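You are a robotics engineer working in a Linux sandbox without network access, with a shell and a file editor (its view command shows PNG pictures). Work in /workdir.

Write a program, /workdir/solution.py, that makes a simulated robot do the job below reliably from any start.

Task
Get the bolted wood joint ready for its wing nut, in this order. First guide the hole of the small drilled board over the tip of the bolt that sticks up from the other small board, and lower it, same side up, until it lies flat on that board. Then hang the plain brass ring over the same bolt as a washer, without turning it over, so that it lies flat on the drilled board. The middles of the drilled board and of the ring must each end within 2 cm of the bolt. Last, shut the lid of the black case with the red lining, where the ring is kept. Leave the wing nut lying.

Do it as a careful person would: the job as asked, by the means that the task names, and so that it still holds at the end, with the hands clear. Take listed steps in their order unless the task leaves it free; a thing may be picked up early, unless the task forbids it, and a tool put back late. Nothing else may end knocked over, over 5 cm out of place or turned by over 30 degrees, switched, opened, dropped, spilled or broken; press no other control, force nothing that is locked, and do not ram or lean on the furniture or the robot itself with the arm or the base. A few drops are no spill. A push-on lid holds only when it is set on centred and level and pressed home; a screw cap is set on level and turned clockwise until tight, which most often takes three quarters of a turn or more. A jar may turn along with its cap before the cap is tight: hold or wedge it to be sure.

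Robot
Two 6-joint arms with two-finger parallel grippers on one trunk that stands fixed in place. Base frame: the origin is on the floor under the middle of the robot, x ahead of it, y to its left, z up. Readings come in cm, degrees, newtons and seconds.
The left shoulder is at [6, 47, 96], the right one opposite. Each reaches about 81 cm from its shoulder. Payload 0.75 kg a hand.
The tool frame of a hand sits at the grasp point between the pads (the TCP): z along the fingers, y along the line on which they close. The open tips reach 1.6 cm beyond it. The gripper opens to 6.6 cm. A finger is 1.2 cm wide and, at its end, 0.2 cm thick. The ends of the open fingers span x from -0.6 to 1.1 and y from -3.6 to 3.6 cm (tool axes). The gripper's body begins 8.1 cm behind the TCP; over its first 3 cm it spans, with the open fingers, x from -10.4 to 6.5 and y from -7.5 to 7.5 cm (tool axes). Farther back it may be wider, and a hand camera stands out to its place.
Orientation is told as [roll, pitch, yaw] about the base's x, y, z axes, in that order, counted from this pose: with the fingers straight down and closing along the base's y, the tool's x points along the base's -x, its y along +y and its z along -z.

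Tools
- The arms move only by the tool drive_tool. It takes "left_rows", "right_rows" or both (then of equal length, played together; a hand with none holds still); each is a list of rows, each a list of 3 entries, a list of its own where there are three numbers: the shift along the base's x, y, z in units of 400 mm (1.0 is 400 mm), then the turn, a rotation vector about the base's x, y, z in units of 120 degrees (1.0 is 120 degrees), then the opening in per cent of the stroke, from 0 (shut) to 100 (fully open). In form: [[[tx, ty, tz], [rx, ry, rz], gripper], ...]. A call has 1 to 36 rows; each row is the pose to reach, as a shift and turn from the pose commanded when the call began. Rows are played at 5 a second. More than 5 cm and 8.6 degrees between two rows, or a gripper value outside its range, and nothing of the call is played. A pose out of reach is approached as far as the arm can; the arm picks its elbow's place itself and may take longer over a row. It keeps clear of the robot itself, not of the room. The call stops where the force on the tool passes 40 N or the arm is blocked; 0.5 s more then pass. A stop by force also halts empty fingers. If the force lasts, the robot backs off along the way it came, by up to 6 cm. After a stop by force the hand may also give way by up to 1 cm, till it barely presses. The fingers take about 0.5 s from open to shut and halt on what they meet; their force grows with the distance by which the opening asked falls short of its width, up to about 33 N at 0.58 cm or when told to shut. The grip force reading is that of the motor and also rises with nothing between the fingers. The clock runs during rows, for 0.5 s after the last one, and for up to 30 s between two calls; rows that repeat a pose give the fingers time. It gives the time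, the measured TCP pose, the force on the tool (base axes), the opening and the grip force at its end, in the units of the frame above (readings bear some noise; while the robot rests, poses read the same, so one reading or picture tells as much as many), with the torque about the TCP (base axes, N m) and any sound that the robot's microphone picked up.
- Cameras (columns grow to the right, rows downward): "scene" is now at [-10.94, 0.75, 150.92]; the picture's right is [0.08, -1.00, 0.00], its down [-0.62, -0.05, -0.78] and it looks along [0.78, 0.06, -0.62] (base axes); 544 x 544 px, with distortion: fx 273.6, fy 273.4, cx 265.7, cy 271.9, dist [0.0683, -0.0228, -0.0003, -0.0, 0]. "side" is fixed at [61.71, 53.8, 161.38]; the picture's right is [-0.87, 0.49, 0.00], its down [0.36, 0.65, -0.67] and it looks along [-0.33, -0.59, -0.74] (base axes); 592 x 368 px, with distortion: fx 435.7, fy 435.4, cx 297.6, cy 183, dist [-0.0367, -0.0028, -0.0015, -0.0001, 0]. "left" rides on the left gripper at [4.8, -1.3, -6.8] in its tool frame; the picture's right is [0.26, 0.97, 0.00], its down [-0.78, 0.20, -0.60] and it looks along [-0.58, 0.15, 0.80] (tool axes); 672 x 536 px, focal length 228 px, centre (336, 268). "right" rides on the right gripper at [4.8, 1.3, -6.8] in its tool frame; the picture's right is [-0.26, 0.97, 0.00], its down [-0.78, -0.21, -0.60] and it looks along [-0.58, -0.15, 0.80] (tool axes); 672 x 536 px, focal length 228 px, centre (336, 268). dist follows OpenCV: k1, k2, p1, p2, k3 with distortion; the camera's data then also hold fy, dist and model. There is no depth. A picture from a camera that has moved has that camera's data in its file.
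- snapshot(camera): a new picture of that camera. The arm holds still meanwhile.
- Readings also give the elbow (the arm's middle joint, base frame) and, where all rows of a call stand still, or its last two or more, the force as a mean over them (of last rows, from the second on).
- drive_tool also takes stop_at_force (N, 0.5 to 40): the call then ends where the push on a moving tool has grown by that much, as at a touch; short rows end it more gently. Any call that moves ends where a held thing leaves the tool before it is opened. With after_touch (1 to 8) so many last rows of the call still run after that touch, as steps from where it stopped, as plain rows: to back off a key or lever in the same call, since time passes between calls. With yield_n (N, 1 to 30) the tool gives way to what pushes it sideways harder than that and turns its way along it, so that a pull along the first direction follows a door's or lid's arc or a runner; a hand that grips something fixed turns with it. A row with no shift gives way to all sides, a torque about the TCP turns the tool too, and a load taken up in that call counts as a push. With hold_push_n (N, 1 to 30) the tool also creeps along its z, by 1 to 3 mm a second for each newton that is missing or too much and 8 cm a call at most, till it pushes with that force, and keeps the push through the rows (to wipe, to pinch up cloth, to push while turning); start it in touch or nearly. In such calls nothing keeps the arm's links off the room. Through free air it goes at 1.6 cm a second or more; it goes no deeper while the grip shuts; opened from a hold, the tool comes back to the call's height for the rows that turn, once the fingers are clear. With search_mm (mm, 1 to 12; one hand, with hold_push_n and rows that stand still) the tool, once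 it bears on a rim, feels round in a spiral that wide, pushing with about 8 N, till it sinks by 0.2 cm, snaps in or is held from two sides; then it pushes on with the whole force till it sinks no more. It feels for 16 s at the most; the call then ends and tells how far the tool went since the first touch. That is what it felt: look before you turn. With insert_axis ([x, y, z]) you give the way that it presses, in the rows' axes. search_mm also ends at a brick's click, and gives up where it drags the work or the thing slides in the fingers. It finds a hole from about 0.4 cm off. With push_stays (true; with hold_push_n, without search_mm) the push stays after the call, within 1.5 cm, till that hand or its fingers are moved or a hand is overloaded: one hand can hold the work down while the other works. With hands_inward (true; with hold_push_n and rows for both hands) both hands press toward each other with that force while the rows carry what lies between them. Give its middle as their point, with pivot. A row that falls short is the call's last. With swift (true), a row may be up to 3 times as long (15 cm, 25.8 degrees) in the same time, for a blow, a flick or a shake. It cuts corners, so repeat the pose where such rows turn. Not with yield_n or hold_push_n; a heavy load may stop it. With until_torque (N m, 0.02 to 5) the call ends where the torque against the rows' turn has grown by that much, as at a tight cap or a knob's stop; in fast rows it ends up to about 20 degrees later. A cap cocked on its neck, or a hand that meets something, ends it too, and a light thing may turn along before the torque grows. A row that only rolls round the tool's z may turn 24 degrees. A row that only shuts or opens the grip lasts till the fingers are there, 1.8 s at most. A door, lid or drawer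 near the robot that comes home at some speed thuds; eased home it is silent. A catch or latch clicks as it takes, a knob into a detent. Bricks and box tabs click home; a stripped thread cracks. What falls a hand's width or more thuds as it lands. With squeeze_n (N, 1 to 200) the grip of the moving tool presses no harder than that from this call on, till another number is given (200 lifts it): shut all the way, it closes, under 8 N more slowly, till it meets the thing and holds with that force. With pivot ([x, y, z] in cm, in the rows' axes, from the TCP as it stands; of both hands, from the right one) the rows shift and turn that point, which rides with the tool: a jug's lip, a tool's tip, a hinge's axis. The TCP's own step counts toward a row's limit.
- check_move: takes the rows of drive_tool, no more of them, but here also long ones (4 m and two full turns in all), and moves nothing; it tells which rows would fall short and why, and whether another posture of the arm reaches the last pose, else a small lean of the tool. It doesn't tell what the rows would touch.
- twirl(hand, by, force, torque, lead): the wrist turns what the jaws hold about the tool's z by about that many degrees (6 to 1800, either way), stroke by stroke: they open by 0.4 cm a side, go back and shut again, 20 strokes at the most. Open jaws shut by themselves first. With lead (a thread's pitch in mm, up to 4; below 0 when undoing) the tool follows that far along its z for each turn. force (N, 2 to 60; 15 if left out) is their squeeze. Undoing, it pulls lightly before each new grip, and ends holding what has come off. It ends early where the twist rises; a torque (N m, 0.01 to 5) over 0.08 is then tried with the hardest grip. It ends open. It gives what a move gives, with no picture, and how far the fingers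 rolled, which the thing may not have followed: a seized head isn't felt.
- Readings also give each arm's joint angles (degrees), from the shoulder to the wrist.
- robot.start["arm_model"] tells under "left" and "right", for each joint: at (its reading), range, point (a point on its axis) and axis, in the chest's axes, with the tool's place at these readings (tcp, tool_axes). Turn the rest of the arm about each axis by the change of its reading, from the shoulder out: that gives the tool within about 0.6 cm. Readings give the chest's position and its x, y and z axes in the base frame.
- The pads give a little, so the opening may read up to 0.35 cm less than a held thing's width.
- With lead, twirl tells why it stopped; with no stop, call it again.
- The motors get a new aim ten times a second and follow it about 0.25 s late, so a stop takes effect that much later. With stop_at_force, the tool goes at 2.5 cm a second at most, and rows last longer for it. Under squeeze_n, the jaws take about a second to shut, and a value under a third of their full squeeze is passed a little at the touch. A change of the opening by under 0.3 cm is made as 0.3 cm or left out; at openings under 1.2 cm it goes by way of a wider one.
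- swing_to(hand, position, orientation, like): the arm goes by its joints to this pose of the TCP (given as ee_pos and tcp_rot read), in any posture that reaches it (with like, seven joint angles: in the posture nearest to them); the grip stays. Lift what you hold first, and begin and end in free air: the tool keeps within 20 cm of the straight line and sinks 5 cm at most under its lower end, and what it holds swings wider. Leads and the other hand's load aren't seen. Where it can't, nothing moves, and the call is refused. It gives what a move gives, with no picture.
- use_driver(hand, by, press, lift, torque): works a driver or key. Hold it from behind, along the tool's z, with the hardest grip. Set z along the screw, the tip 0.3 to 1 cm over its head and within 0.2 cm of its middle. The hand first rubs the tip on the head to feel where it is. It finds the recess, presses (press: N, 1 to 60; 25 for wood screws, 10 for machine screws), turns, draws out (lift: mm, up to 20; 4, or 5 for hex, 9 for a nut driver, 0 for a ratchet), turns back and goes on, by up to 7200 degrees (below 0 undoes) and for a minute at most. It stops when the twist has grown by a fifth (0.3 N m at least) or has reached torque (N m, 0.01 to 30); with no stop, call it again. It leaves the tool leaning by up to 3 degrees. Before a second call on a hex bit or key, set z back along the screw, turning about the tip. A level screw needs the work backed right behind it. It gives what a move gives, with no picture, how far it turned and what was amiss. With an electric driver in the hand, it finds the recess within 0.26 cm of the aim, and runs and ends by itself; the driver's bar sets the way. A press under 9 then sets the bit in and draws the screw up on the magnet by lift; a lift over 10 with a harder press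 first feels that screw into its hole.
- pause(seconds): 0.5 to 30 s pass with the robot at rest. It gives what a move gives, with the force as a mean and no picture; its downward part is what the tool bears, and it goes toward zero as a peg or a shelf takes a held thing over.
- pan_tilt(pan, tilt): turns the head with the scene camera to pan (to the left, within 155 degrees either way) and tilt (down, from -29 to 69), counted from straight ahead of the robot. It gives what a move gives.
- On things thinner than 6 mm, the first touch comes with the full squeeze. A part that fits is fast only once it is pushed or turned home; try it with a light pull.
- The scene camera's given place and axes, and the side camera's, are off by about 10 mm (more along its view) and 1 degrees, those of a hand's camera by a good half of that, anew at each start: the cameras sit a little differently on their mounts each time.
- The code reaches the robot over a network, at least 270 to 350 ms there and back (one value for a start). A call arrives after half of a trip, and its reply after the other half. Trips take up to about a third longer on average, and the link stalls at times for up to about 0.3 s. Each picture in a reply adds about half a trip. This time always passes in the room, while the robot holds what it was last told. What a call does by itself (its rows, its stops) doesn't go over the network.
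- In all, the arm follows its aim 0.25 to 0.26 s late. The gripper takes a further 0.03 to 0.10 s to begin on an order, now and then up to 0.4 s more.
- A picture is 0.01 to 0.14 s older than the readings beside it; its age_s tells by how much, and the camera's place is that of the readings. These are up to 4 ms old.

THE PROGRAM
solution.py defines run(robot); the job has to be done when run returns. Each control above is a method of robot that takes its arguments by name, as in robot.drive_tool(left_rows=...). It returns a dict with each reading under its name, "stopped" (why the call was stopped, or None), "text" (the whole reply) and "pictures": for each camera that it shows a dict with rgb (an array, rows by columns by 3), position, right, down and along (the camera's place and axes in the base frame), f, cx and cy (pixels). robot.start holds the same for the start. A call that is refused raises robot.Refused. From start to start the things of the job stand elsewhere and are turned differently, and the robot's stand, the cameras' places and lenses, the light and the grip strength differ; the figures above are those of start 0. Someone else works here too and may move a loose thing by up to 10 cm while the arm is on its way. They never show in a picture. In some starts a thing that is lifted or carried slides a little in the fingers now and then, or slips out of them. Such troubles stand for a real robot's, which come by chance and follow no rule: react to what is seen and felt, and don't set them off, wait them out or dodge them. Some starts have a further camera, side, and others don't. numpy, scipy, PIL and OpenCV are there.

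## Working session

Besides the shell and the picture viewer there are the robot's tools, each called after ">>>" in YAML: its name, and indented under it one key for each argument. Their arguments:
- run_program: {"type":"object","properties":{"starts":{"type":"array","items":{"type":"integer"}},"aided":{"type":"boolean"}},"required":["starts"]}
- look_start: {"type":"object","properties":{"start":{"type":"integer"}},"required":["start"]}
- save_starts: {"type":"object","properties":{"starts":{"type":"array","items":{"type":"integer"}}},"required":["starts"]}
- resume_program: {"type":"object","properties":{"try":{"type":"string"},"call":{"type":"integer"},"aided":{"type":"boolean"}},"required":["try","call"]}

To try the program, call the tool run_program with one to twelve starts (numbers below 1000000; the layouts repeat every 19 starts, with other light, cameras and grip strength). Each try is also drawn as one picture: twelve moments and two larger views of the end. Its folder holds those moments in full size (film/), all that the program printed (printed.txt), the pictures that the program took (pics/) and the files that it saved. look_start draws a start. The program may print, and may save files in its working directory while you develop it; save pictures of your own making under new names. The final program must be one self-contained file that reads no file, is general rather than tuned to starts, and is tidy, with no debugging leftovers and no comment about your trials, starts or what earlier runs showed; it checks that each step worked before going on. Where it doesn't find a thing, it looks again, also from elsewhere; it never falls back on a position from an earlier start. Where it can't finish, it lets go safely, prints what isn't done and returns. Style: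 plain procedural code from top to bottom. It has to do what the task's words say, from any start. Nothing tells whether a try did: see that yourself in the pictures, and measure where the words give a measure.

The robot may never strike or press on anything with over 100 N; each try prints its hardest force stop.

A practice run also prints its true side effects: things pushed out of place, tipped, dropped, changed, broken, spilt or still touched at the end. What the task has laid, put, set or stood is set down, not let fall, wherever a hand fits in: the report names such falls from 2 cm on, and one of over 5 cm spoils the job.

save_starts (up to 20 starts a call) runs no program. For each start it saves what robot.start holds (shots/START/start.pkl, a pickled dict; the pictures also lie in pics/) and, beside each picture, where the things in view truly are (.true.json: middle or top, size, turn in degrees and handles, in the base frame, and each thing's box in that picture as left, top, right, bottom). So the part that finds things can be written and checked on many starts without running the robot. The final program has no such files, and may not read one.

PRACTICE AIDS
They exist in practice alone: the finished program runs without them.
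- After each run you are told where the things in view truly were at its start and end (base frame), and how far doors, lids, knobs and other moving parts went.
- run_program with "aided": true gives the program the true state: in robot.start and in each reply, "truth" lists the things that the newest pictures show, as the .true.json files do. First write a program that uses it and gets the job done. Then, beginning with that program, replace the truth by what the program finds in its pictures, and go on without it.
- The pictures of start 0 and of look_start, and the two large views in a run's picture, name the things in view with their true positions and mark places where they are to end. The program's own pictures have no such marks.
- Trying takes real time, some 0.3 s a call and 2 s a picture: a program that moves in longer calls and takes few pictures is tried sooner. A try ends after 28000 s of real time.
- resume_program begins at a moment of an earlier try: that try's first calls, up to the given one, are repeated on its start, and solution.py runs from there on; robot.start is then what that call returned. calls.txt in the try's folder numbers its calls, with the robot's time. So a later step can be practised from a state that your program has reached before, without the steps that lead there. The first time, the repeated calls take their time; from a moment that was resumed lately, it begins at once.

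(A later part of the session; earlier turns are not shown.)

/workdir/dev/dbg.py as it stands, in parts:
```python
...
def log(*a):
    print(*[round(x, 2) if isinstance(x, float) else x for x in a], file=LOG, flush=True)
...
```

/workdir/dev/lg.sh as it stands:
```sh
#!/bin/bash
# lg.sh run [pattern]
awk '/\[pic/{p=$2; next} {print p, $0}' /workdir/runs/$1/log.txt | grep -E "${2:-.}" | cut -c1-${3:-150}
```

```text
truly, at the end (base frame, cm): drilled board middle [43.1, 7.3, 82.8], turned -110.0 degrees; board with bolt middle [43.1, 7.4, 83.1], turned -95.0 degrees; brass ring middle [43.2, 7.3, 84.2], turned -71.0 degrees; red-lined case lid middle [42.0, -14.9, 86.2], turned to -0.0 degrees (shut 0.0, open 104.0); buffing pad middle [37.8, -10.5, 82.9], turned -90.0 degrees; cleaner spray trigger middle [41.7, -30.1, 102.6], turned to -0.0 degrees (shut 0.0, open 22.0); red-lined case middle [42.1, -14.9, 82.5], turned -93.0 degrees; coiled black cable middle [43.9, -18.5, 81.6]; weed control spray trigger middle [50.9, -29.5, 102.6], turned to -0.0 degrees (shut 0.0, open 22.0); cleaner spray bottle middle [39.3, -32.8, 93.5], turned -132.0 degrees; weed control spray bottle middle [48.5, -32.2, 93.5], turned -132.0 degrees; small screwdriver middle [52.7, 31.2, 82.0], turned -2.0 degrees; wing nut middle [57.0, 13.0, 81.0], turned -90.0 degrees; pliers handle middle [48.7, 33.6, 80.4], turned to 0.0 degrees (shut 0.0, open 30.0); pliers middle [48.5, 35.5, 80.4], turned -12.0 degrees; smoked plastic case middle [70.0, -12.1, 101.0], turned -90.0 degrees
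truly, parts that move: red-lined case lid turns from 0 (shut) to 104 (open) degrees: 104 at the start, -0 to 104 on the way, -0 at the end; cleaner spray trigger turns from 0 (shut) to 22 (open) degrees: -0 at the start, -0 to -0 on the way, -0 at the end; weed control spray trigger turns from 0 (shut) to 22 (open) degrees: -0 at the start, -0 to -0 on the way, -0 at the end; smoked plastic case lid turns from 0 (shut) to 100 (open) degrees: -0 at the start, -0 to -0 on the way, -0 at the end; pliers handle turns from 0 (shut) to 30 (open) degrees: 0 at the start, 0 to 0 on the way, 0 at the end; parts organiser lid turns from 0 (shut) to 92 (open) degrees: -0 at the start, -0 to -0 on the way, -0 at the end; clear storage box lid turns from 0 (shut) to 100 (open) degrees: -0 at the start, -0 to -0 on the way, -0 at the end

start 19: the program ran to its end; ended at 158 s after 99 calls; force stops 0; side effects: none; picture: runs/014_start19/film.png
truly, at the start (base frame, cm): drilled board middle [39.1, 24.4, 80.9], turned -90.0 degrees; board with bolt middle [44.4, 6.4, 83.1], turned 22.0 degrees; brass ring middle [37.9, -10.3, 85.4], turned -90.0 degrees; red-lined case lid middle [52.7, -15.4, 92.2], turned to 104.0 degrees (shut 0.0, open 104.0); cleaner spray trigger middle [41.7, -30.1, 102.6], turned to -0.0 degrees (shut 0.0, open 22.0); weed control spray trigger middle [50.9, -29.5, 102.6], turned to -0.0 degrees (shut 0.0, open 22.0); cleaner spray bottle middle [39.3, -32.8, 93.5], turned -132.0 degrees; buffing pad middle [37.9, -10.3, 82.9], turned -90.0 degrees; weed control spray bottle middle [48.5, -32.2, 93.5], turned -132.0 degrees; red-lined case middle [42.0, -14.8, 82.5], turned -93.0 degrees; coiled black cable middle [43.8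, -18.4, 81.6]; glue bottle cap middle [30.8, -48.3, 91.1], turned -150.0 degrees; smoked plastic case lid middle [69.9, -12.1, 104.3], turned to -0.0 degrees (shut 0.0, open 100.0); smoked plastic case middle [70.0, -12.1, 101.0], turned -90.0 degrees; wing nut middle [57.0, 13.0, 81.0], turned -90.0 degrees; glue bottle middle [30.8, -48.3, 86.2], turned -150.0 degrees
truly, at the end (base frame, cm): drilled board middle [44.4, 6.3, 82.8], turned -110.0 degrees; board with bolt middle [44.4, 6.4, 83.1], turned 22.0 degrees; brass ring middle [44.8, 6.1, 84.2], turned -72.0 degrees; red-lined case lid middle [41.9, -14.9, 86.2], turned to -0.0 degrees (shut 0.0, open 104.0); buffing pad middle [37.7, -10.5, 82.9], turned -89.0 degrees; cleaner spray trigger middle [41.7, -30.1, 102.6], turned to -0.0 degrees (shut 0.0, open 22.0); red-lined case middle [41.9, -14.9, 82.5], turned -92.0 degrees; coiled black cable middle [43.7, -18.5, 81.6]; weed control spray trigger middle [50.9, -29.5, 102.6], turned to -0.0 degrees (shut 0.0, open 22.0); cleaner spray bottle middle [39.3, -32.8, 93.5], turned -132.0 degrees; weed control spray bottle middle [48.5, -32.2, 93.5], turned -132.0 degrees; small screwdriver middle [52.7, 31.2, 82.0], turned -2.0 degrees; wing nut middle [57.0, 13.0, 81.0], turned -90.0 degrees; pliers handle middle [48.7, 33.6, 80.4], turned to 0.0 degrees (shut 0.0, open 30.0); pliers middle [48.5, 35.5, 80.4], turned -12.0 degrees; bent chrome tube middle [57.6, 30.3, 81.1], turned -106.0 degrees
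truly, parts that move: red-lined case lid turns from 0 (shut) to 104 (open) degrees: 104 at the start, -0 to 104 on the way, -0 at the end; cleaner spray trigger turns from 0 (shut) to 22 (open) degrees: -0 at the start, -0 to -0 on the way, -0 at the end; weed control spray trigger turns from 0 (shut) to 22 (open) degrees: -0 at the start, -0 to -0 on the way, -0 at the end; smoked plastic case lid turns from 0 (shut) to 100 (open) degrees: -0 at the start, -0 to -0 on the way, -0 at the end; pliers handle turns from 0 (shut) to 30 (open) degrees: 0 at the start, 0 to 0 on the way, 0 at the end; parts organiser lid turns from 0 (shut) to 92 (open) degrees: -0 at the start, -0 to -0 on the way, -0 at the end; clear storage box lid turns from 0 (shut) to 100 (open) degrees: -0 at the start, -0 to -0 on the way, -0 at the end

start 20: the program ran to its end; ended at 173 s after 108 calls; force stops 0; side effects: none; picture: runs/014_start20/film.png
truly, at the start (base frame, cm): drilled board middle [44.2, 20.6, 80.9], turned -90.0 degrees; board with bolt middle [49.9, 4.2, 83.1], turned -50.0 degrees; brass ring middle [42.9, -15.3, 85.4], turned -90.0 degrees; red-lined case lid middle [57.7, -20.4, 92.2], turned to 104.0 degrees (shut 0.0, open 104.0); cleaner spray trigger middle [46.7, -35.1, 102.6], turned to -0.0 degrees (shut 0.0, open 22.0); weed control spray trigger middle [55.9, -34.5, 102.6], turned to -0.0 degrees (shut 0.0, open 22.0); cleaner spray bottle middle [44.3, -37.8, 93.5], turned -132.0 degrees; buffing pad middle [42.9, -15.3, 82.9], turned -90.0 degrees; weed control spray bottle middle [53.5, -37.2, 93.5], turned -132.0 degrees; red-lined case middle [47.0, -19.8, 82.5], turned -93.0 degrees; coiled black cable middle [48.8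, -23.4, 81.6]; glue bottle cap middle [35.8, -53.3, 91.1], turned -150.0 degrees; glue bottle middle [35.8, -53.3, 86.2], turned -150.0 degrees; putty tin middle [46.3, -58.5, 90.8], turned -150.0 degrees; steel rod middle [50.3, -61.2, 97.2], turned 2.0 degrees; smoked plastic case lid middle [74.9, -17.1, 104.3], turned to -0.0 degrees (shut 0.0, open 100.0)
truly, at the end (base frame, cm): drilled board middle [50.1, 4.3, 82.8], turned -108.0 degrees; board with bolt middle [50.0, 4.2, 83.1], turned -50.0 degrees; brass ring middle [49.9, 4.2, 84.2], turned -69.0 degrees; red-lined case lid middle [46.8, -19.9, 86.2], turned to -0.0 degrees (shut 0.0, open 104.0); buffing pad middle [42.7, -15.5, 82.9], turned -90.0 degrees; cleaner spray trigger middle [46.7, -35.1, 102.6], turned to -0.0 degrees (shut 0.0, open 22.0); red-lined case middle [46.9, -19.9, 82.5], turned -92.0 degrees; coiled black cable middle [48.7, -23.5, 81.6]; cleaner spray bottle middle [44.3, -37.8, 93.5], turned -132.0 degrees; weed control spray trigger middle [55.9, -34.5, 102.6], turned to -0.0 degrees (shut 0.0, open 22.0); weed control spray bottle middle [53.5, -37.2, 93.5], turned -132.0 degrees; small screwdriver middle [57.7, 26.2, 82.0], turned -2.0 degrees; wing nut middle [62.0, 8.0, 81.0], turned -90.0 degrees; pliers handle middle [53.7, 28.6, 80.4], turned to 0.0 degrees (shut 0.0, open 30.0); pliers middle [53.5, 30.5, 80.4], turned -12.0 degrees; bent chrome tube middle [62.6, 25.3, 81.1], turned -106.0 degrees
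truly, parts that move: red-lined case lid turns from 0 (shut) to 104 (open) degrees: 104 at the start, -0 to 104 on the way, -0 at the end; cleaner spray trigger turns from 0 (shut) to 22 (open) degrees: -0 at the start, -0 to -0 on the way, -0 at the end; weed control spray trigger turns from 0 (shut) to 22 (open) degrees: -0 at the start, -0 to -0 on the way, -0 at the end; smoked plastic case lid turns from 0 (shut) to 100 (open) degrees: -0 at the start, -0 to -0 on the way, -0 at the end; pliers handle turns from 0 (shut) to 30 (open) degrees: 0 at the start, 0 to 0 on the way, 0 at the end; oilstone box lid turns from 0 (shut) to 108 (open) degrees: 108 at the start, 108 to 108 on the way, 108 at the end; parts organiser lid turns from 0 (shut) to 92 (open) degrees: -0 at the start, -0 to -0 on the way, -0 at the end; clear storage box lid turns from 0 (shut) to 100 (open) degrees: -0 at the start, -0 to -0 on the way, -0 at the end

start 26: the program ran to its end; ended at 159 s after 94 calls; force stops 0; side effects: none; picture: runs/014_start26/film.png
truly, at the start (base frame, cm): drilled board middle [39.6, 23.1, 80.9], turned -90.0 degrees; board with bolt middle [44.6, 13.0, 83.1], turned -173.0 degrees; brass ring middle [37.9, -10.3, 85.4], turned -90.0 degrees; red-lined case lid middle [52.7, -15.4, 92.2], turned to 104.0 degrees (shut 0.0, open 104.0); cleaner spray trigger middle [41.7, -30.1, 102.6], turned to -0.0 degrees (shut 0.0, open 22.0); weed control spray trigger middle [50.9, -29.5, 102.6], turned to -0.0 degrees (shut 0.0, open 22.0); cleaner spray bottle middle [39.3, -32.8, 93.5], turned -132.0 degrees; buffing pad middle [37.9, -10.3, 82.9], turned -90.0 degrees; weed control spray bottle middle [48.5, -32.2, 93.5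], turned -132.0 degrees; red-lined case middle [42.0, -14.8, 82.5], turned -93.0 degrees; coiled black cable middle [43.8, -18.4, 81.6]; glue bottle cap middle [30.8, -48.3, 91.1], turned -150.0 degrees; glue bottle middle [30.8, -48.3, 86.2], turned -150.0 degrees; smoked plastic case lid middle [69.9, -12.1, 104.3], turned to -0.0 degrees (shut 0.0, open 100.0); smoked plastic case middle [70.0, -12.1, 101.0], turned -90.0 degrees; small screwdriver middle [52.7, 31.2, 82.0], turned -2.0 degrees
truly, at the end (base frame, cm): drilled board middle [44.6, 12.9, 82.8], turned -106.0 degrees; board with bolt middle [44.6, 12.9, 83.1], turned -173.0 degrees; brass ring middle [44.7, 12.8, 84.2], turned -66.0 degrees; red-lined case lid middle [41.9, -14.9, 86.2], turned to -0.0 degrees (shut 0.0, open 104.0); buffing pad middle [37.7, -10.5, 82.9], turned -89.0 degrees; cleaner spray trigger middle [41.7, -30.1, 102.6], turned to -0.0 degrees (shut 0.0, open 22.0); red-lined case middle [41.9, -14.9, 82.5], turned -92.0 degrees; coiled black cable middle [43.7, -18.5, 81.6]; cleaner spray bottle middle [39.3, -32.8, 93.5], turned -132.0 degrees; weed control spray trigger middle [50.9, -29.5, 102.6], turned to -0.0 degrees (shut 0.0, open 22.0); weed control spray bottle middle [48.5, -32.2, 93.5], turned -132.0 degrees; small screwdriver middle [52.7, 31.2, 82.0], turned -2.0 degrees; wing nut middle [57.0, 13.0, 81.0], turned -90.0 degrees; pliers handle middle [48.7, 33.6, 80.4], turned to 0.0 degrees (shut 0.0, open 30.0); pliers middle [48.5, 35.5, 80.4], turned -12.0 degrees; bent chrome tube middle [57.6, 30.3, 81.1], turned -106.0 degrees
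truly, parts that move: red-lined case lid turns from 0 (shut) to 104 (open) degrees: 104 at the start, -0 to 104 on the way, -0 at the end; cleaner spray trigger turns from 0 (shut) to 22 (open) degrees: -0 at the start, -0 to -0 on the way, -0 at the end; weed control spray trigger turns from 0 (shut) to 22 (open) degrees: -0 at the start, -0 to -0 on the way, -0 at the end; smoked plastic case lid turns from 0 (shut) to 100 (open) degrees: -0 at the start, -0 to -0 on the way, -0 at the end; pliers handle turns from 0 (shut) to 30 (open) degrees: 0 at the start, 0 to 0 on the way, 0 at the end; parts organiser lid turns from 0 (shut) to 92 (open) degrees: -0 at the start, -0 to -0 on the way, -0 at the end; clear storage box lid turns from 0 (shut) to 100 (open) degrees: -0 at the start, -0 to -0 on the way, -0 at the end

start 27: the program ran to its end; ended at 219 s after 140 calls; force stops 0; side effects: none; picture: runs/014_start27/film.png
truly, at the start (base frame, cm): drilled board middle [43.4, 14.2, 80.9], turned -90.0 degrees; board with bolt middle [47.1, 2.7, 83.1], turned 162.0 degrees; brass ring middle [42.9, -10.3, 85.4], turned -90.0 degrees; red-lined case lid middle [57.7, -15.4, 92.2], turned to 104.0 degrees (shut 0.0, open 104.0); cleaner spray trigger middle [46.7, -30.1, 102.6], turned to -0.0 degrees (shut 0.0, open 22.0); weed control spray trigger middle [55.9, -29.5, 102.6], turned to -0.0 degrees (shut 0.0, open 22.0); cleaner spray bottle middle [44.3, -32.8, 93.5], turned -132.0 degrees; weed control spray bottle middle [53.5, -32.2, 93.5], turned -132.0 degrees; glue bottle cap middle [35.8, -48.3, 91.1], turned -150.0 degrees; buffing pad middle [42.9, -10.3, 82.9], turned -90.0 degrees; coiled black cable middle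 [48.8, -18.4, 81.6]; red-lined case middle [47.0, -14.8, 82.5], turned -93.0 degrees; glue bottle middle [35.8, -48.3, 86.2], turned -150.0 degrees; putty tin middle [46.3, -53.5, 90.8], turned -150.0 degrees; steel rod middle [50.3, -56.2, 97.2], turned 2.0 degrees; wax tin middle [45.3, -53.5, 85.0], turned -150.0 degrees
truly, at the end (base frame, cm): drilled board middle [46.3, 0.1, 82.8], turned -104.0 degrees; board with bolt middle [46.2, 0.2, 83.1], turned 163.0 degrees; brass ring middle [46.5, 0.1, 84.2], turned -79.0 degrees; red-lined case lid middle [47.0, -14.8, 86.2], turned to -0.0 degrees (shut 0.0, open 104.0); buffing pad middle [43.0, -10.3, 82.9], turned -90.0 degrees; cleaner spray trigger middle [46.7, -30.1, 102.6], turned to -0.0 degrees (shut 0.0, open 22.0); red-lined case middle [47.1, -14.8, 82.5], turned -93.0 degrees; coiled black cable middle [48.8, -18.5, 81.6]; weed control spray trigger middle [55.9, -29.5, 102.6], turned to -0.0 degrees (shut 0.0, open 22.0); cleaner spray bottle middle [44.3, -32.8, 93.5], turned -132.0 degrees; weed control spray bottle middle [53.5, -32.2, 93.5], turned -132.0 degrees; small screwdriver middle [57.7, 31.2, 82.0], turned -2.0 degrees; wing nut middle [62.0, 13.0, 81.0], turned -90.0 degrees; pliers handle middle [53.7, 33.6, 80.4], turned to 0.0 degrees (shut 0.0, open 30.0); pliers middle [53.5, 35.5, 80.4], turned -12.0 degrees; bent chrome tube middle [62.6, 30.3, 81.1], turned -106.0 degrees
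truly, parts that move: red-lined case lid turns from 0 (shut) to 104 (open) degrees: 104 at the start, -0 to 104 on the way, -0 at the end; cleaner spray trigger turns from 0 (shut) to 22 (open) degrees: -0 at the start, -0 to -0 on the way, -0 at the end; weed control spray trigger turns from 0 (shut) to 22 (open) degrees: -0 at the start, -0 to -0 on the way, -0 at the end; pliers handle turns from 0 (shut) to 30 (open) degrees: 0 at the start, 0 to 0 on the way, 0 at the end; parts organiser lid turns from 0 (shut) to 92 (open) degrees: -0 at the start, -0 to -0 on the way, -0 at the end; smoked plastic case lid turns from 0 (shut) to 100 (open) degrees: -0 at the start, -0 to -0 on the way, -0 at the end; clear storage box lid turns from 0 (shut) to 100 (open) degrees: -0 at the start, -0 to -0 on the way, -0 at the end

start 28: the program ran to its end; ended at 279 s after 182 calls; force stops 1, the hardest at 40 N; side effects: none; picture: runs/014_start28/film.png
truly, at the start (base frame, cm): drilled board middle [55.5, 15.3, 80.9], turned -90.0 degrees; board with bolt middle [46.2, 0.6, 83.1], turned 58.0 degrees; brass ring middle [42.9, -15.3, 85.4], turned -90.0 degrees; red-lined case lid middle [57.7, -20.4, 92.2], turned to 104.0 degrees (shut 0.0, open 104.0); cleaner spray trigger middle [46.7, -35.1, 102.6], turned to -0.0 degrees (shut 0.0, open 22.0); weed control spray trigger middle [55.9, -34.5, 102.6], turned to -0.0 degrees (shut 0.0, open 22.0); cleaner spray bottle middle [44.3, -37.8, 93.5], turned -132.0 degrees; buffing pad middle [42.9, -15.3, 82.9], turned -90.0 degrees; red-lined case middle [47.0, -19.8, 82.5], turned -93.0 degrees; coiled black cable middle [48.8, -23.4, 81.6]; weed control spray bottle middle [53.5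, -37.2, 93.5], turned -132.0 degrees; glue bottle cap middle [35.8, -53.3, 91.1], turned -150.0 degrees; small screwdriver middle [57.7, 26.2, 82.0], turned -2.0 degrees; glue bottle middle [35.8, -53.3, 86.2], turned -150.0 degrees; wing nut middle [62.0, 8.0, 81.0], turned -90.0 degrees; pliers handle middle [53.7, 28.6, 80.4], turned to 0.0 degrees (shut 0.0, open 30.0)
truly, at the end (base frame, cm): drilled board middle [46.0, 0.5, 82.8], turned -112.0 degrees; board with bolt middle [46.0, 0.6, 83.1], turned 58.0 degrees; brass ring middle [42.6, -15.6, 85.4], turned -92.0 degrees; red-lined case lid middle [57.6, -20.3, 92.2], turned to 104.0 degrees (shut 0.0, open 104.0); buffing pad middle [42.6, -15.5, 82.9], turned -91.0 degrees; red-lined case middle [46.9, -19.9, 82.5], turned -92.0 degrees; coiled black cable middle [48.7, -23.5, 81.6]; cleaner spray trigger middle [46.7, -35.1, 102.6], turned to -0.0 degrees (shut 0.0, open 22.0); cleaner spray bottle middle [44.3, -37.8, 93.5], turned -132.0 degrees; weed control spray bottle middle [53.5, -37.2, 93.5], turned -132.0 degrees; weed control spray trigger middle [55.9, -34.5, 102.6], turned to -0.0 degrees (shut 0.0, open 22.0); wing nut middle [62.0, 8.0, 81.0], turned -90.0 degrees; parts organiser lid middle [75.3, -16.8, 87.8], turned to -0.0 degrees (shut 0.0, open 92.0); smoked plastic case middle [75.0, -17.1, 101.0], turned -90.0 degrees; smoked plastic case lid middle [74.9, -17.1, 104.3], turned to -0.0 degrees (shut 0.0, open 100.0); parts organiser middle [75.3, -16.8, 83.4], turned -90.0 degrees
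truly, parts that move: red-lined case lid turns from 0 (shut) to 104 (open) degrees: 104 at the start, 104 to 104 on the way, 104 at the end; cleaner spray trigger turns from 0 (shut) to 22 (open) degrees: -0 at the start, -0 to -0 on the way, -0 at the end; weed control spray trigger turns from 0 (shut) to 22 (open) degrees: -0 at the start, -0 to -0 on the way, -0 at the end; pliers handle turns from 0 (shut) to 30 (open) degrees: 0 at the start, 0 to 0 on the way, 0 at the end; oilstone box lid turns from 0 (shut) to 108 (open) degrees: 108 at the start, 108 to 108 on the way, 108 at the end; parts organiser lid turns from 0 (shut) to 92 (open) degrees: -0 at the start, -0 to -0 on the way, -0 at the end; smoked plastic case lid turns from 0 (shut) to 100 (open) degrees: -0 at the start, -0 to -0 on the way, -0 at the end
Not done: the ring is not on the bolt; the lid is not shut (the left hand was stopped: stopped in row 2 (left hand): the force on the tool passed its limit at 40 N (the readings are from after the stop); the commanded pose is now the measured one).

start 34: the program ran to its end; ended at 234 s after 148 calls; force stops 0; side effects: none; picture: runs/014_start34/film.png
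truly, at the start (base frame, cm): drilled board middle [53.3, 19.4, 80.9], turned -90.0 degrees; board with bolt middle [41.2, 5.6, 83.1], turned 93.0 degrees; brass ring middle [37.9, -10.3, 85.4], turned -90.0 degrees; red-lined case lid middle [52.7, -15.4, 92.2], turned to 104.0 degrees (shut 0.0, open 104.0); cleaner spray trigger middle [41.7, -30.1, 102.6], turned to -0.0 degrees (shut 0.0, open 22.0); weed control spray trigger middle [50.9, -29.5, 102.6], turned to -0.0 degrees (shut 0.0, open 22.0); cleaner spray bottle middle [39.3, -32.8, 93.5], turned -132.0 degrees; buffing pad middle [37.9, -10.3, 82.9], turned -90.0 degrees; weed control spray bottle middle [48.5, -32.2, 93.5], turned -132.0 degrees; red-lined case middle [42.0, -14.8, 82.5], turned -93.0 degrees; coiled black cable middle [43.8, -18.4, 81.6]; glue bottle cap middle [30.8, -48.3, 91.1], turned -150.0 degrees; glue bottle middle [30.8, -48.3, 86.2], turned -150.0 degrees; wing nut middle [57.0, 13.0, 81.0], turned -90.0 degrees; putty tin middle [41.3, -53.5, 90.8], turned -150.0 degrees; small screwdriver middle [52.7, 31.2, 82.0], turned -2.0 degrees
truly, at the end (base frame, cm): drilled board middle [41.4, 5.8, 82.8], turned -114.0 degrees; board with bolt middle [41.3, 5.8, 83.1], turned 94.0 degrees; brass ring middle [41.7, 5.6, 84.2], turned -79.0 degrees; red-lined case lid middle [42.0, -14.8, 86.2], turned to -0.0 degrees (shut 0.0, open 104.0); buffing pad middle [38.1, -10.1, 82.9], turned -90.0 degrees; cleaner spray trigger middle [41.7, -30.1, 102.6], turned to -0.0 degrees (shut 0.0, open 22.0); red-lined case middle [42.1, -14.8, 82.5], turned -93.0 degrees; coiled black cable middle [43.9, -18.4, 81.6]; cleaner spray bottle middle [39.3, -32.8, 93.5], turned -132.0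 degrees; weed control spray trigger middle [50.9, -29.5, 102.6], turned to -0.0 degrees (shut 0.0, open 22.0); weed control spray bottle middle [48.5, -32.2, 93.5], turned -132.0 degrees; small screwdriver middle [52.7, 31.2, 82.0], turned -2.0 degrees; wing nut middle [57.0, 13.0, 81.0], turned -90.0 degrees; pliers handle middle [48.7, 33.6, 80.4], turned to 0.0 degrees (shut 0.0, open 30.0); 50 mm bolt middle [60.0, -18.3, 80.9], turned -74.0 degrees; pliers middle [48.5, 35.5, 80.4], turned -12.0 degrees
truly, parts that move: red-lined case lid turns from 0 (shut) to 104 (open) degrees: 104 at the start, -0 to 104 on the way, -0 at the end; cleaner spray trigger turns from 0 (shut) to 22 (open) degrees: -0 at the start, -0 to -0 on the way, -0 at the end; weed control spray trigger turns from 0 (shut) to 22 (open) degrees: -0 at the start, -0 to -0 on the way, -0 at the end; pliers handle turns from 0 (shut) to 30 (open) degrees: 0 at the start, 0 to 0 on the way, 0 at the end; oilstone box lid turns from 0 (shut) to 108 (open) degrees: 108 at the start, 108 to 108 on the way, 108 at the end; parts organiser lid turns from 0 (shut) to 92 (open) degrees: -0 at the start, -0 to -0 on the way, -0 at the end; smoked plastic case lid turns from 0 (shut) to 100 (open) degrees: -0 at the start, -0 to -0 on the way, -0 at the end; clear storage box lid turns from 0 (shut) to 100 (open) degrees: -0 at the start, -0 to -0 on the way, -0 at the end

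start 36: the program ran to its end; ended at 208 s after 144 calls; force stops 0; side effects: none; picture: runs/014_start36/film.png
truly, at the start (base frame, cm): drilled board middle [45.7, 23.2, 80.9], turned -90.0 degrees; board with bolt middle [51.9, 5.9, 83.1], turned -123.0 degrees; brass ring middle [42.9, -10.3, 85.4], turned -90.0 degrees; red-lined case lid middle [57.7, -15.4, 92.2], turned to 104.0 degrees (shut 0.0, open 104.0); cleaner spray trigger middle [46.7, -30.1, 102.6], turned to -0.0 degrees (shut 0.0, open 22.0); buffing pad middle [42.9, -10.3, 82.9], turned -90.0 degrees; cleaner spray bottle middle [44.3, -32.8, 93.5], turned -132.0 degrees; weed control spray trigger middle [55.9, -29.5, 102.6], turned to -0.0 degrees (shut 0.0, open 22.0); red-lined case middle [47.0, -14.8, 82.5], turned -93.0 degrees; coiled black cable middle [48.8, -18.4, 81.6]; weed control spray bottle middle [53.5, -32.2, 93.5], turned -132.0 degrees; glue bottle cap middle [35.8, -48.3, 91.1], turned -150.0 degrees
truly, at the end (base frame, cm): drilled board middle [45.4, 23.6, 80.9], turned -91.0 degrees; board with bolt middle [51.9, 5.9, 83.1], turned -123.0 degrees; brass ring middle [42.9, -10.3, 85.4], turned -90.0 degrees; red-lined case lid middle [57.7, -15.4, 92.2], turned to 104.0 degrees (shut 0.0, open 104.0); small screwdriver middle [57.7, 31.2, 82.0], turned -2.0 degrees; pliers handle middle [53.7, 33.6, 80.4], turned to 0.0 degrees (shut 0.0, open 30.0); pliers middle [53.5, 35.5, 80.4], turned -12.0 degrees; bent chrome tube middle [62.6, 30.3, 81.1], turned -106.0 degrees; wing nut middle [62.0, 13.0, 81.0], turned -90.0 degrees; cleaner spray trigger middle [46.7, -30.1, 102.6], turned to -0.0 degrees (shut 0.0, open 22.0); oilstone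 middle [71.8, 37.6, 81.9], turned -87.0 degrees; glue bottle cap middle [35.8, -48.3, 91.1], turned -150.0 degrees; oilstone box middle [71.8, 37.6, 81.0], turned -87.0 degrees; 30 mm bolt middle [68.3, 3.1, 80.9], turned -115.0 degrees; hand drill middle [48.0, 55.6, 81.8], turned 100.0 degrees; cleaner spray bottle middle [44.3, -32.8, 93.5], turned -132.0 degrees
truly, parts that move: red-lined case lid turns from 0 (shut) to 104 (open) degrees: 104 at the start, 104 to 104 on the way, 104 at the end; cleaner spray trigger turns from 0 (shut) to 22 (open) degrees: -0 at the start, -0 to -0 on the way, -0 at the end; weed control spray trigger turns from 0 (shut) to 22 (open) degrees: -0 at the start, -0 to -0 on the way, -0 at the end; pliers handle turns from 0 (shut) to 30 (open) degrees: 0 at the start, 0 to 0 on the way, 0 at the end; oilstone box lid turns from 0 (shut) to 108 (open) degrees: 108 at the start, 108 to 108 on the way, 108 at the end
Not done: the drilled board is not on the bolt; the ring is not on the bolt; the lid is not shut (the left hand was stopped: stopped in row 6 (left hand): the held thing left the tool; the commanded pose is now the measured one).

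start 52: the program ran to its end; ended at 178 s after 110 calls; force stops 0; side effects: none; picture: runs/014_start52/film.png
truly, at the start (base frame, cm): drilled board middle [42.0, 21.2, 80.9], turned -90.0 degrees; board with bolt middle [43.1, 7.4, 83.1], turned -95.0 degrees; brass ring middle [37.9, -10.3, 85.4], turned -90.0 degrees; red-lined case lid middle [52.7, -15.4, 92.2], turned to 104.0 degrees (shut 0.0, open 104.0); cleaner spray trigger middle [41.7, -30.1, 102.6], turned to -0.0 degrees (shut 0.0, open 22.0); weed control spray trigger middle [50.9, -29.5, 102.6], turned to -0.0 degrees (shut 0.0, open 22.0); cleaner spray bottle middle [39.3, -32.8, 93.5], turned -132.0 degrees; buffing pad middle [37.9, -10.3, 82.9], turned -90.0 degrees; red-lined case middle [42.0, -14.8, 82.5], turned -93.0 degrees; weed control spray bottle middle [48.5, -32.2, 93.5], turned -132.0 degrees; coiled black cable middle [43.8, -18.4, 81.6]; glue bottle cap middle [30.8, -48.3, 91.1], turned -150.0 degrees; smoked plastic case lid middle [69.9, -12.1, 104.3], turned to -0.0 degrees (shut 0.0, open 100.0); smoked plastic case middle [70.0, -12.1, 101.0], turned -90.0 degrees; glue bottle middle [30.8, -48.3, 86.2], turned -150.0 degrees; wing nut middle [57.0, 13.0, 81.0], turned -90.0 degrees
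truly, at the end (base frame, cm): drilled board middle [43.2, 7.4, 82.8], turned -110.0 degrees; board with bolt middle [43.2, 7.4, 83.1], turned -95.0 degrees; brass ring middle [43.5, 7.1, 84.2], turned -75.0 degrees; red-lined case lid middle [42.0, -14.8, 86.2], turned to -0.0 degrees (shut 0.0, open 104.0); buffing pad middle [38.0, -10.3, 82.9], turned -90.0 degrees; cleaner spray trigger middle [41.7, -30.1, 102.6], turned to -0.0 degrees (shut 0.0, open 22.0); red-lined case middle [42.1, -14.8, 82.5], turned -93.0 degrees; coiled black cable middle [43.9, -18.4, 81.6]; weed control spray trigger middle [50.9, -29.5, 102.6], turned to -0.0 degrees (shut 0.0, open 22.0); cleaner spray bottle middle [39.3, -32.8, 93.5], turned -132.0 degrees; weed control spray bottle middle [48.5, -32.2, 93.5], turned -132.0 degrees; small screwdriver middle [52.7, 31.2, 82.0], turned -2.0 degrees; wing nut middle [57.0, 13.0, 81.0], turned -90.0 degrees; pliers handle middle [48.7, 33.6, 80.4], turned to 0.0 degrees (shut 0.0, open 30.0); pliers middle [48.5, 35.5, 80.4], turned -12.0 degrees; smoked plastic case middle [70.0, -12.1, 101.0], turned -90.0 degrees
truly, parts that move: red-lined case lid turns from 0 (shut) to 104 (open) degrees: 104 at the start, -0 to 104 on the way, -0 at the end; cleaner spray trigger turns from 0 (shut) to 22 (open) degrees: -0 at the start, -0 to -0 on the way, -0 at the end; weed control spray trigger turns from 0 (shut) to 22 (open) degrees: -0 at the start, -0 to -0 on the way, -0 at the end; smoked plastic case lid turns from 0 (shut) to 100 (open) degrees: -0 at the start, -0 to -0 on the way, -0 at the end; pliers handle turns from 0 (shut) to 30 (open) degrees: 0 at the start, 0 to 0 on the way, 0 at the end; parts organiser lid turns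 from 0 (shut) to 92 (open) degrees: -0 at the start, -0 to -0 on the way, -0 at the end; clear storage box lid turns from 0 (shut) to 100 (open) degrees: -0 at the start, -0 to -0 on the way, -0 at the end
```

```bash
cd /workdir && cat > dev/tr.sh <<'E'
#!/bin/bash
cd /workdir/runs
for d in $1_start*; do echo "$d hov $(grep -c '^  hover' $d/log.txt) none $(grep '^  hover' $d/log.txt | grep -c None) close $(grep -c '^  close' $d/log.txt) bolt $(grep -c '^bolt' $d/log.txt) press $(grep -c '^  press' $d/log.txt) $(grep '^skew' $d/log.txt | cut -d')' -f2 | cut -d']' -f1)]"; ../dev/lg.sh $d TROUBLE 900 | sed -E "s/the left hand was stopped: //; s/; the commanded pose is now the measured one//; s/\(the readings are from after the stop\)//; s/'(name|size|box|handles|kind)': ('[^']*'|\[[^]]*\]),? ?//g; s/'//g" | cut -c1-260; done
E
chmod +x dev/tr.sh; dev/tr.sh 014
```

```text
014_start12 hov 4 none 1 close 9 bolt 1 press 6  [-0.61  1.41  0.44]
014_start13 hov 3 none 1 close 20 bolt 1 press 4  [ 1.08 -0.96  0.08]
20 TROUBLE the joint is not where it was 95.4 [40.84 12.94 89.47] 5.02  {centre: [45.8, 10.2, 82.8], yaw: -86.0, tilt: 0, foot_top_z: [81.9, 83.8]} {centre: [41.7, 12.4, 88.5], yaw: -71.0, tilt: 1, foot_top_z: [87.9, 89.1]}
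28 TROUBLE the hand could not close in 130.7 [37.04 -9.27 86.61] 6.59  {centre: [45.8, 10.2, 82.8], yaw: -86.0, tilt: 0, foot_top_z: [81.9, 83.8]} {centre: [37.7, -10.1, 85.4], yaw: -94.0, tilt: 2, foot_top_z: [84.7, 86.1]}
36 TROUBLE the hand could not close in 160.0 [37.15 -9.26 86.47] 6.59  {centre: [45.8, 10.2, 82.8], yaw: -86.0, tilt: 0, foot_top_z: [81.9, 83.8]} {centre: [37.8, -10.1, 85.4], yaw: -94.0, tilt: 2, foot_top_z: [84.7, 86.1]}
45 TROUBLE the joint is not where it was 196.8 [40.75 12.86 89.46] 4.99  {centre: [45.8, 10.2, 82.8], yaw: -86.0, tilt: 0, foot_top_z: [81.9, 83.8]} {centre: [41.7, 12.3, 88.3], yaw: -74.0, tilt: 3, foot_top_z: [87.6, 89.0]}
54 TROUBLE the joint is not where it was 240.7 [40.82 12.93 89.47] 4.94  {centre: [45.8, 10.2, 82.8], yaw: -86.0, tilt: 0, foot_top_z: [81.9, 83.8]} {centre: [41.8, 12.4, 88.3], yaw: -76.0, tilt: 7, foot_top_z: [87.2, 89.3]}
014_start16 hov 3 none 1 close 8 bolt 1 press 7  [ 5.34  2.12 -2.97]
5 TROUBLE the hand could not close in 26.0 [39.02 17.12 86.94] 6.6  {centre: [40.4, 12.7, 80.9], yaw: -89.0, tilt: 0, foot_top_z: [80.0, 81.9]} {centre: [37.9, -10.3, 85.4], yaw: -90.0, tilt: 0, foot_top_z: [84.9, 86.0]}
014_start19 hov 6 none 1 close 7 bolt 1 press 4  [ 2.07 -2.24 -2.46]
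014_start20 hov 8 none 1 close 9 bolt 1 press 5  [ 0.33  2.23 -3.  ]
014_start26 hov 5 none 1 close 7 bolt 1 press 5  [ 4.01 -1.64 -2.5 ]
014_start27 hov 4 none 0 close 16 bolt 1 press 5  [-0.6  -1.91  0.12]
27 TROUBLE the thing did not go down 105.7 [47.37  3.33 85.07] 5.04  {centre: [47.3, 2.7, 82.8], yaw: -105.0, tilt: 0, foot_top_z: [81.9, 83.8]} {centre: [43.7, 4.9, 89.1], yaw: -75.0, tilt: 0, foot_top_z: [88.5, 89.7]}
014_start28 hov 5 none 0 close 20 bolt 1 press 0  [ 0.44 -1.8  -1.21]
22 TROUBLE the joint is not where it was 98.9 [41.09  4.08 89.37] 5.04  {centre: [46.0, 0.5, 82.8], yaw: -112.0, tilt: 0, foot_top_z: [81.9, 83.8]} {centre: [41.7, 2.7, 88.8], yaw: -76.0, tilt: 1, foot_top_z: [88.2, 89.4]}
31 TROUBLE the joint is not where it was 139.8 [41.16  4.23 89.14] 5.04  {centre: [46.0, 0.5, 82.8], yaw: -112.0, tilt: 0, foot_top_z: [81.9, 83.8]} {centre: [41.7, 2.9, 88.6], yaw: -76.0, tilt: 1, foot_top_z: [87.9, 89.2]}
40 TROUBLE the joint is not where it was 180.6 [41.09  4.21 89.38] 5.04  {centre: [46.0, 0.5, 82.8], yaw: -112.0, tilt: 0, foot_top_z: [81.9, 83.8]} {centre: [41.7, 2.9, 88.8], yaw: -76.0, tilt: 2, foot_top_z: [88.1, 89.4]}
49 TROUBLE the joint is not where it was 222.9 [40.9   4.15 89.48] 5.04  {centre: [46.0, 0.5, 82.8], yaw: -112.0, tilt: 0, foot_top_z: [81.9, 83.8]} {centre: [41.5, 2.8, 88.8], yaw: -77.0, tilt: 1, foot_top_z: [88.2, 89.4]}
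59 TROUBLE the joint is not where it was 264.6 [41.34  4.14 89.28] 5.03  {centre: [46.0, 0.5, 82.8], yaw: -112.0, tilt: 0, foot_top_z: [81.9, 83.8]} {centre: [41.8, 2.9, 88.7], yaw: -77.0, tilt: 2, foot_top_z: [88.1, 89.4]}
014_start33 hov 3 none 1 close 9 bolt 1 press 9  [-1.44 -0.3   0.85]
014_start34 hov 9 none 6 close 10 bolt 2 press 5  [ 1.35  1.5  -0.71]
32 TROUBLE the joint is not where it was 124.3 [36.31  7.92 89.31] 5.05  {centre: [41.4, 5.8, 82.8], yaw: -114.0, tilt: 0, foot_top_z: [81.9, 83.8]} {centre: [37.6, 8.2, 88.3], yaw: -73.0, tilt: 1, foot_top_z: [87.7, 88.9]}
014_start36 hov 0 none 0 close 24 bolt 5 press 0  [ 4.49 -2.78 -2.66]
9 TROUBLE the left arm does not reach [51.8, 5.5, 89.2] 42.2 [49.35 19.4  89.52] 4.95  {centre: [50.0, 18.8, 88.9], yaw: -102.0, tilt: 1, foot_top_z: [87.8, 89.9]} {centre: [42.9, -10.3, 85.4], yaw: -90.0, tilt: 0, foot_top_z: [84.9, 86.0]}
17 TROUBLE the left arm does not reach [51.6, 5.7, 89.2] 73.0 [49.61 19.31 89.51] 4.95  {centre: [50.4, 18.6, 88.8], yaw: -101.0, tilt: 1, foot_top_z: [87.8, 89.9]} {centre: [42.9, -10.3, 85.4], yaw: -90.0, tilt: 0, foot_top_z: [84.9, 86.0]}
26 TROUBLE the left arm does not reach [52.1, 5.8, 89.2] 107.9 [44.17 24.11 89.75] 4.95  {centre: [44.8, 23.5, 89.0], yaw: -102.0, tilt: 1, foot_top_z: [88.0, 90.1]} {centre: [42.9, -10.3, 85.4], yaw: -90.0, tilt: 0, foot_top_z: [84.9, 86.0]}
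34 TROUBLE the left arm does not reach [51.8, 5.8, 89.2] 139.9 [49.94 19.72 89.33] 4.95  {centre: [50.6, 19.0, 88.7], yaw: -102.0, tilt: 0, foot_top_z: [87.7, 89.7]} {centre: [42.9, -10.3, 85.4], yaw: -90.0, tilt: 0, foot_top_z: [84.9, 86.0]}
43 TROUBLE the left arm does not reach [52.1, 5.6, 89.3] 173.7 [43.67 24.41 89.81] 4.95  {centre: [44.5, 23.8, 89.1], yaw: -102.0, tilt: 1, foot_top_z: [88.0, 90.1]} {centre: [42.9, -10.3, 85.4], yaw: -90.0, tilt: 0, foot_top_z: [84.9, 86.0]}
50 TROUBLE stopped in row 6 (left hand): the held thing left the tool 201.1 [44.46 24.25 88.66] 0.0  {centre: [45.0, 23.6, 80.9], yaw: -89.0, tilt: 0, foot_top_z: [80.0, 81.9]} {centre: [42.9, -10.3, 85.4], yaw: -90.0, tilt: 0, foot_top_z: [84.9, 86.0]}
014_start52 hov 13 none 1 close 7 bolt 1 press 5  [-1.74 -0.43  0.57]
```

```bash
cd /workdir; ls; ls dev; cat build.sh; wc -l dev/p*.py dev/dbg.py
```

```text
build.sh
dev
mont.py
pics
runs
shots
solution.py
start0
summ.py
v
zoom.py
an1.py
an2.py
an3.py
ba.py
dbg.py
exp1.py
exp2.py
exp3.py
exp4.py
exp5.py
exp6.py
exp7.py
exp8.py
fing.py
lg.sh
lib0.py
off.py
old_p4_012.txt
p1_motion.py
p2_vision.py
p3_things.py
p4_task.py
show.py
t1.py
t10.py
t11.py
t12.py
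t13.py
t14.py
t2.py
t20.pkl
t20.py
t21.py
t22.py
t3.py
t4.py
t5.py
t6.py
t7.py
t8.py
t9.py
tr.sh
vis0.py
#!/bin/bash
# development build
cd /workdir; cat dev/p[0-9]_*.py dev/dbg.py ${1:+dev/$1.py} > solution.py; python3 -m pyflakes solution.py 2>/dev/null | head; python3 -c "import ast;ast.parse(open('/workdir/solution.py').read())"
  173 dev/p1_motion.py
  220 dev/p2_vision.py
  187 dev/p3_things.py
  441 dev/p4_task.py
   36 dev/dbg.py
 1057 total
```

```bash
cd /workdir; cat dev/p1_motion.py
```

```text
from types import SimpleNamespace

import cv2
import numpy as np
from scipy.ndimage import gaussian_filter1d
from scipy.optimize import least_squares
from scipy.spatial.transform import Rotation
from scipy.special import expit

UP = np.array([0.0, 0.0, 1.0])
FINGERS_DOWN = np.diag([-1.0, 1.0, -1.0])
JOINTS = [0, 1, 3, 4, 5, 6]
ARM_LENGTH, HAND_LENGTH, STROKE = 59.5, 20.0, 6.6   # shoulder to wrist, wrist to grasp point, widest opening
PLAY = np.array([0.14, 1.22, 0.44, 0.1, 0.16, 0.12])   # degrees by which friction holds each joint back


class Trouble(Exception):
    """A step cannot be finished."""


# ---------------------------------------------------------------- geometry

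def turn(vector):
    return Rotation.from_rotvec(vector, degrees=True).as_matrix()


def turn_between(start, end):
    return Rotation.from_matrix(end @ start.T).as_rotvec(degrees=True)


def level(heading):
    return np.array([np.cos(np.radians(heading)), np.sin(np.radians(heading)), 0.0])


def bearing(vector):
    return np.degrees(np.arctan2(vector[1], vector[0]))


def length(vector):
    return np.linalg.norm(vector, axis=-1)


def attitude(heading, lean, spin=0.0):
    """Tool axes with the fingers leaning toward heading; a spin of 180 puts the camera on top."""
    return turn(UP * heading) @ turn([0, -lean, 0]) @ FINGERS_DOWN @ turn(UP * spin)


# ---------------------------------------------------------------- arms

def make_arm(robot, name):
    model = robot.start["arm_model"][name]
    chest, axes = np.array(robot.start["chest position"]), np.array(robot.start["chest axes"])
    arm = SimpleNamespace(
        robot=robot, name=name, grip=100, slack=np.zeros(6), skew=np.eye(3), bench=80.0, held=None, heard="",
        zero=np.array(model["at"])[JOINTS], limits=np.array(model["range"])[JOINTS],
        points=np.array(model["point"])[JOINTS] @ axes + chest, axes=np.array(model["axis"])[JOINTS] @ axes,
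        tcp=np.array(model["tcp"]) @ axes + chest,
        tool=Rotation.from_matrix((np.array(model["tool_axes"]) @ axes).T).as_matrix())
    arm.shoulder = arm.points[1]
    take_readings(arm, robot.start)
    return arm


def forward(arm, q):
    """Tool position, tool axes and Jacobian at the joint angles q."""
    R, shift, axes, points = np.eye(3), np.zeros(3), [], []
    for axis, point, step in zip(arm.axes, arm.points, turn(arm.axes * (q - arm.zero)[:, None])):
        axes.append(R @ axis)
        points.append(R @ point + shift)
        shift = shift + R @ (point - step @ point)
        R = R @ step
    p = R @ arm.tcp + shift
    return p, R @ arm.tool, np.vstack([np.radians(np.cross(axes, p - np.array(points))).T, np.transpose(axes)])


def inverse(arm, p, R, q):
    """Joint angles near q for a tool pose, or None where it is out of reach."""
    for _ in range(40):
        at, axes, jacobian = forward(arm, q)
        error = np.r_[p - at, turn_between(axes, R)]
        if length(error) < 0.002:
            return q if np.all((q > arm.limits[:, 0]) & (q < arm.limits[:, 1])) else None
        step = np.linalg.solve(jacobian.T @ jacobian + 1e-5 * np.eye(6), jacobian.T @ error)
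        q = q + step * min(1.0, 15 / np.abs(step).max())
    return None


def take_readings(arm, reply):
    arm.reply = reply
    arm.p = np.array(reply[arm.name + "_ee_pos"], float)
    read = Rotation.from_euler("xyz", reply[arm.name + "_tcp_rot"], degrees=True).as_matrix() @ FINGERS_DOWN
    q = np.array(reply[arm.name + "_joint angles"], float)[JOINTS]
    finer = inverse(arm, arm.p, read, q)
    arm.q = q if finer is None or np.abs(finer - q).max() > 1 else finer
    arm.R = arm.skew @ read
    arm.opening = reply[arm.name + "_opening"]
    arm.heard += str(reply.get("heard") or "")


def play(arm, commands, **options):
    """Drives through a list of joint commands; tells whether all of them were played."""
    here = arm.q + arm.slack
    for first in range(0, len(commands), 36):
        p0, R0, _ = forward(arm, here)
        rows = []
        for here in commands[first:first + 36]:
            p, R, _ = forward(arm, here)
            rows.append([((p - p0) / 40).tolist(), (turn_between(R0, R) / 120).tolist(), float(arm.grip)])
        take_readings(arm, arm.robot.drive_tool(**{arm.name + "_rows": rows}, **options))
        if arm.reply["stopped"]:
            arm.slack = np.zeros(6)
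            return False
    return True


def line(arm, p, R, step):
    """Joint angles along the straight way to a pose."""
    p0, R0, _ = forward(arm, arm.q)
    swing = turn_between(R0, arm.skew.T @ R)
    count = int(np.ceil(max(length(p - p0) / step, length(swing) / (2.2 * step), 1)))
    path = [arm.q]
    for share in np.arange(1, count + 1) / count:
        path.append(inverse(arm, p0 + share * (p - p0), turn(share * swing) @ R0, path[-1]))
        if path[-1] is None:
            raise Trouble(f"the {arm.name} arm does not reach {np.round(p, 1).tolist()}")
    return path


def go(arm, p=None, R=None, step=2.0, rest=0, **options):
    """Moves straight to a pose, leading each joint by its play; tells whether it went unhindered."""
    path = line(arm, arm.p if p is None else np.array(p, float), arm.R if R is None else R, step)
    slack, commands = arm.slack, []
    for before, q in zip(path, path[1:]):
        slack = np.clip(slack + 12 * (q - before), -PLAY, PLAY)
        commands.append(q + slack)
    done = play(arm, commands + commands[-1:] * rest, **options)
    MOVES.append((arm.name, path[0], path[-1], arm.slack, slack, arm.q, len(commands), rest, done, sys._getframe(2).f_code.co_name, arm.reply["t"]))  # DEV
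    if done:
        arm.slack = slack
    return done


def grip(arm, opening, **options):
    arm.grip = opening
    play(arm, [arm.q + arm.slack] * 4, **options)


def travel(arm, p, R=None, step=2.0):
    """Moves through free air, and once more where the first move ends far off."""
    for _ in range(2):
        if not go(arm, p, R, step, rest=1):
            raise Trouble(f"the {arm.name} hand was stopped: {arm.reply['stopped']}")
        if length(arm.p - p) < 0.6:
            return


def within_reach(arm, p, R):
    """The point nearest to p, level with it, that the arm reaches with these tool axes."""
    wrist = p - HAND_LENGTH * R[:, 2] - arm.shoulder
    room = np.sqrt(max(ARM_LENGTH ** 2 - wrist[2] ** 2, 0))
    return p - max(length(wrist[:2]) - room, 0) * level(bearing(wrist))


def rise(arm, height, step=1.5):
    if arm.p[2] < height - 0.5:
        travel(arm, within_reach(arm, np.r_[arm.p[:2], height], arm.R), step=step)


def push(arm, shift, rows=4):
    """Shifts the commanded pose, however far the tool lags behind it; tells whether it went unhindered."""
    steps = [[(shift * k / rows / 40).tolist(), [0, 0, 0], float(arm.grip)] for k in range(1, rows + 1)]
    take_readings(arm, arm.robot.drive_tool(**{arm.name + "_rows": steps}))
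    return not arm.reply["stopped"]
```

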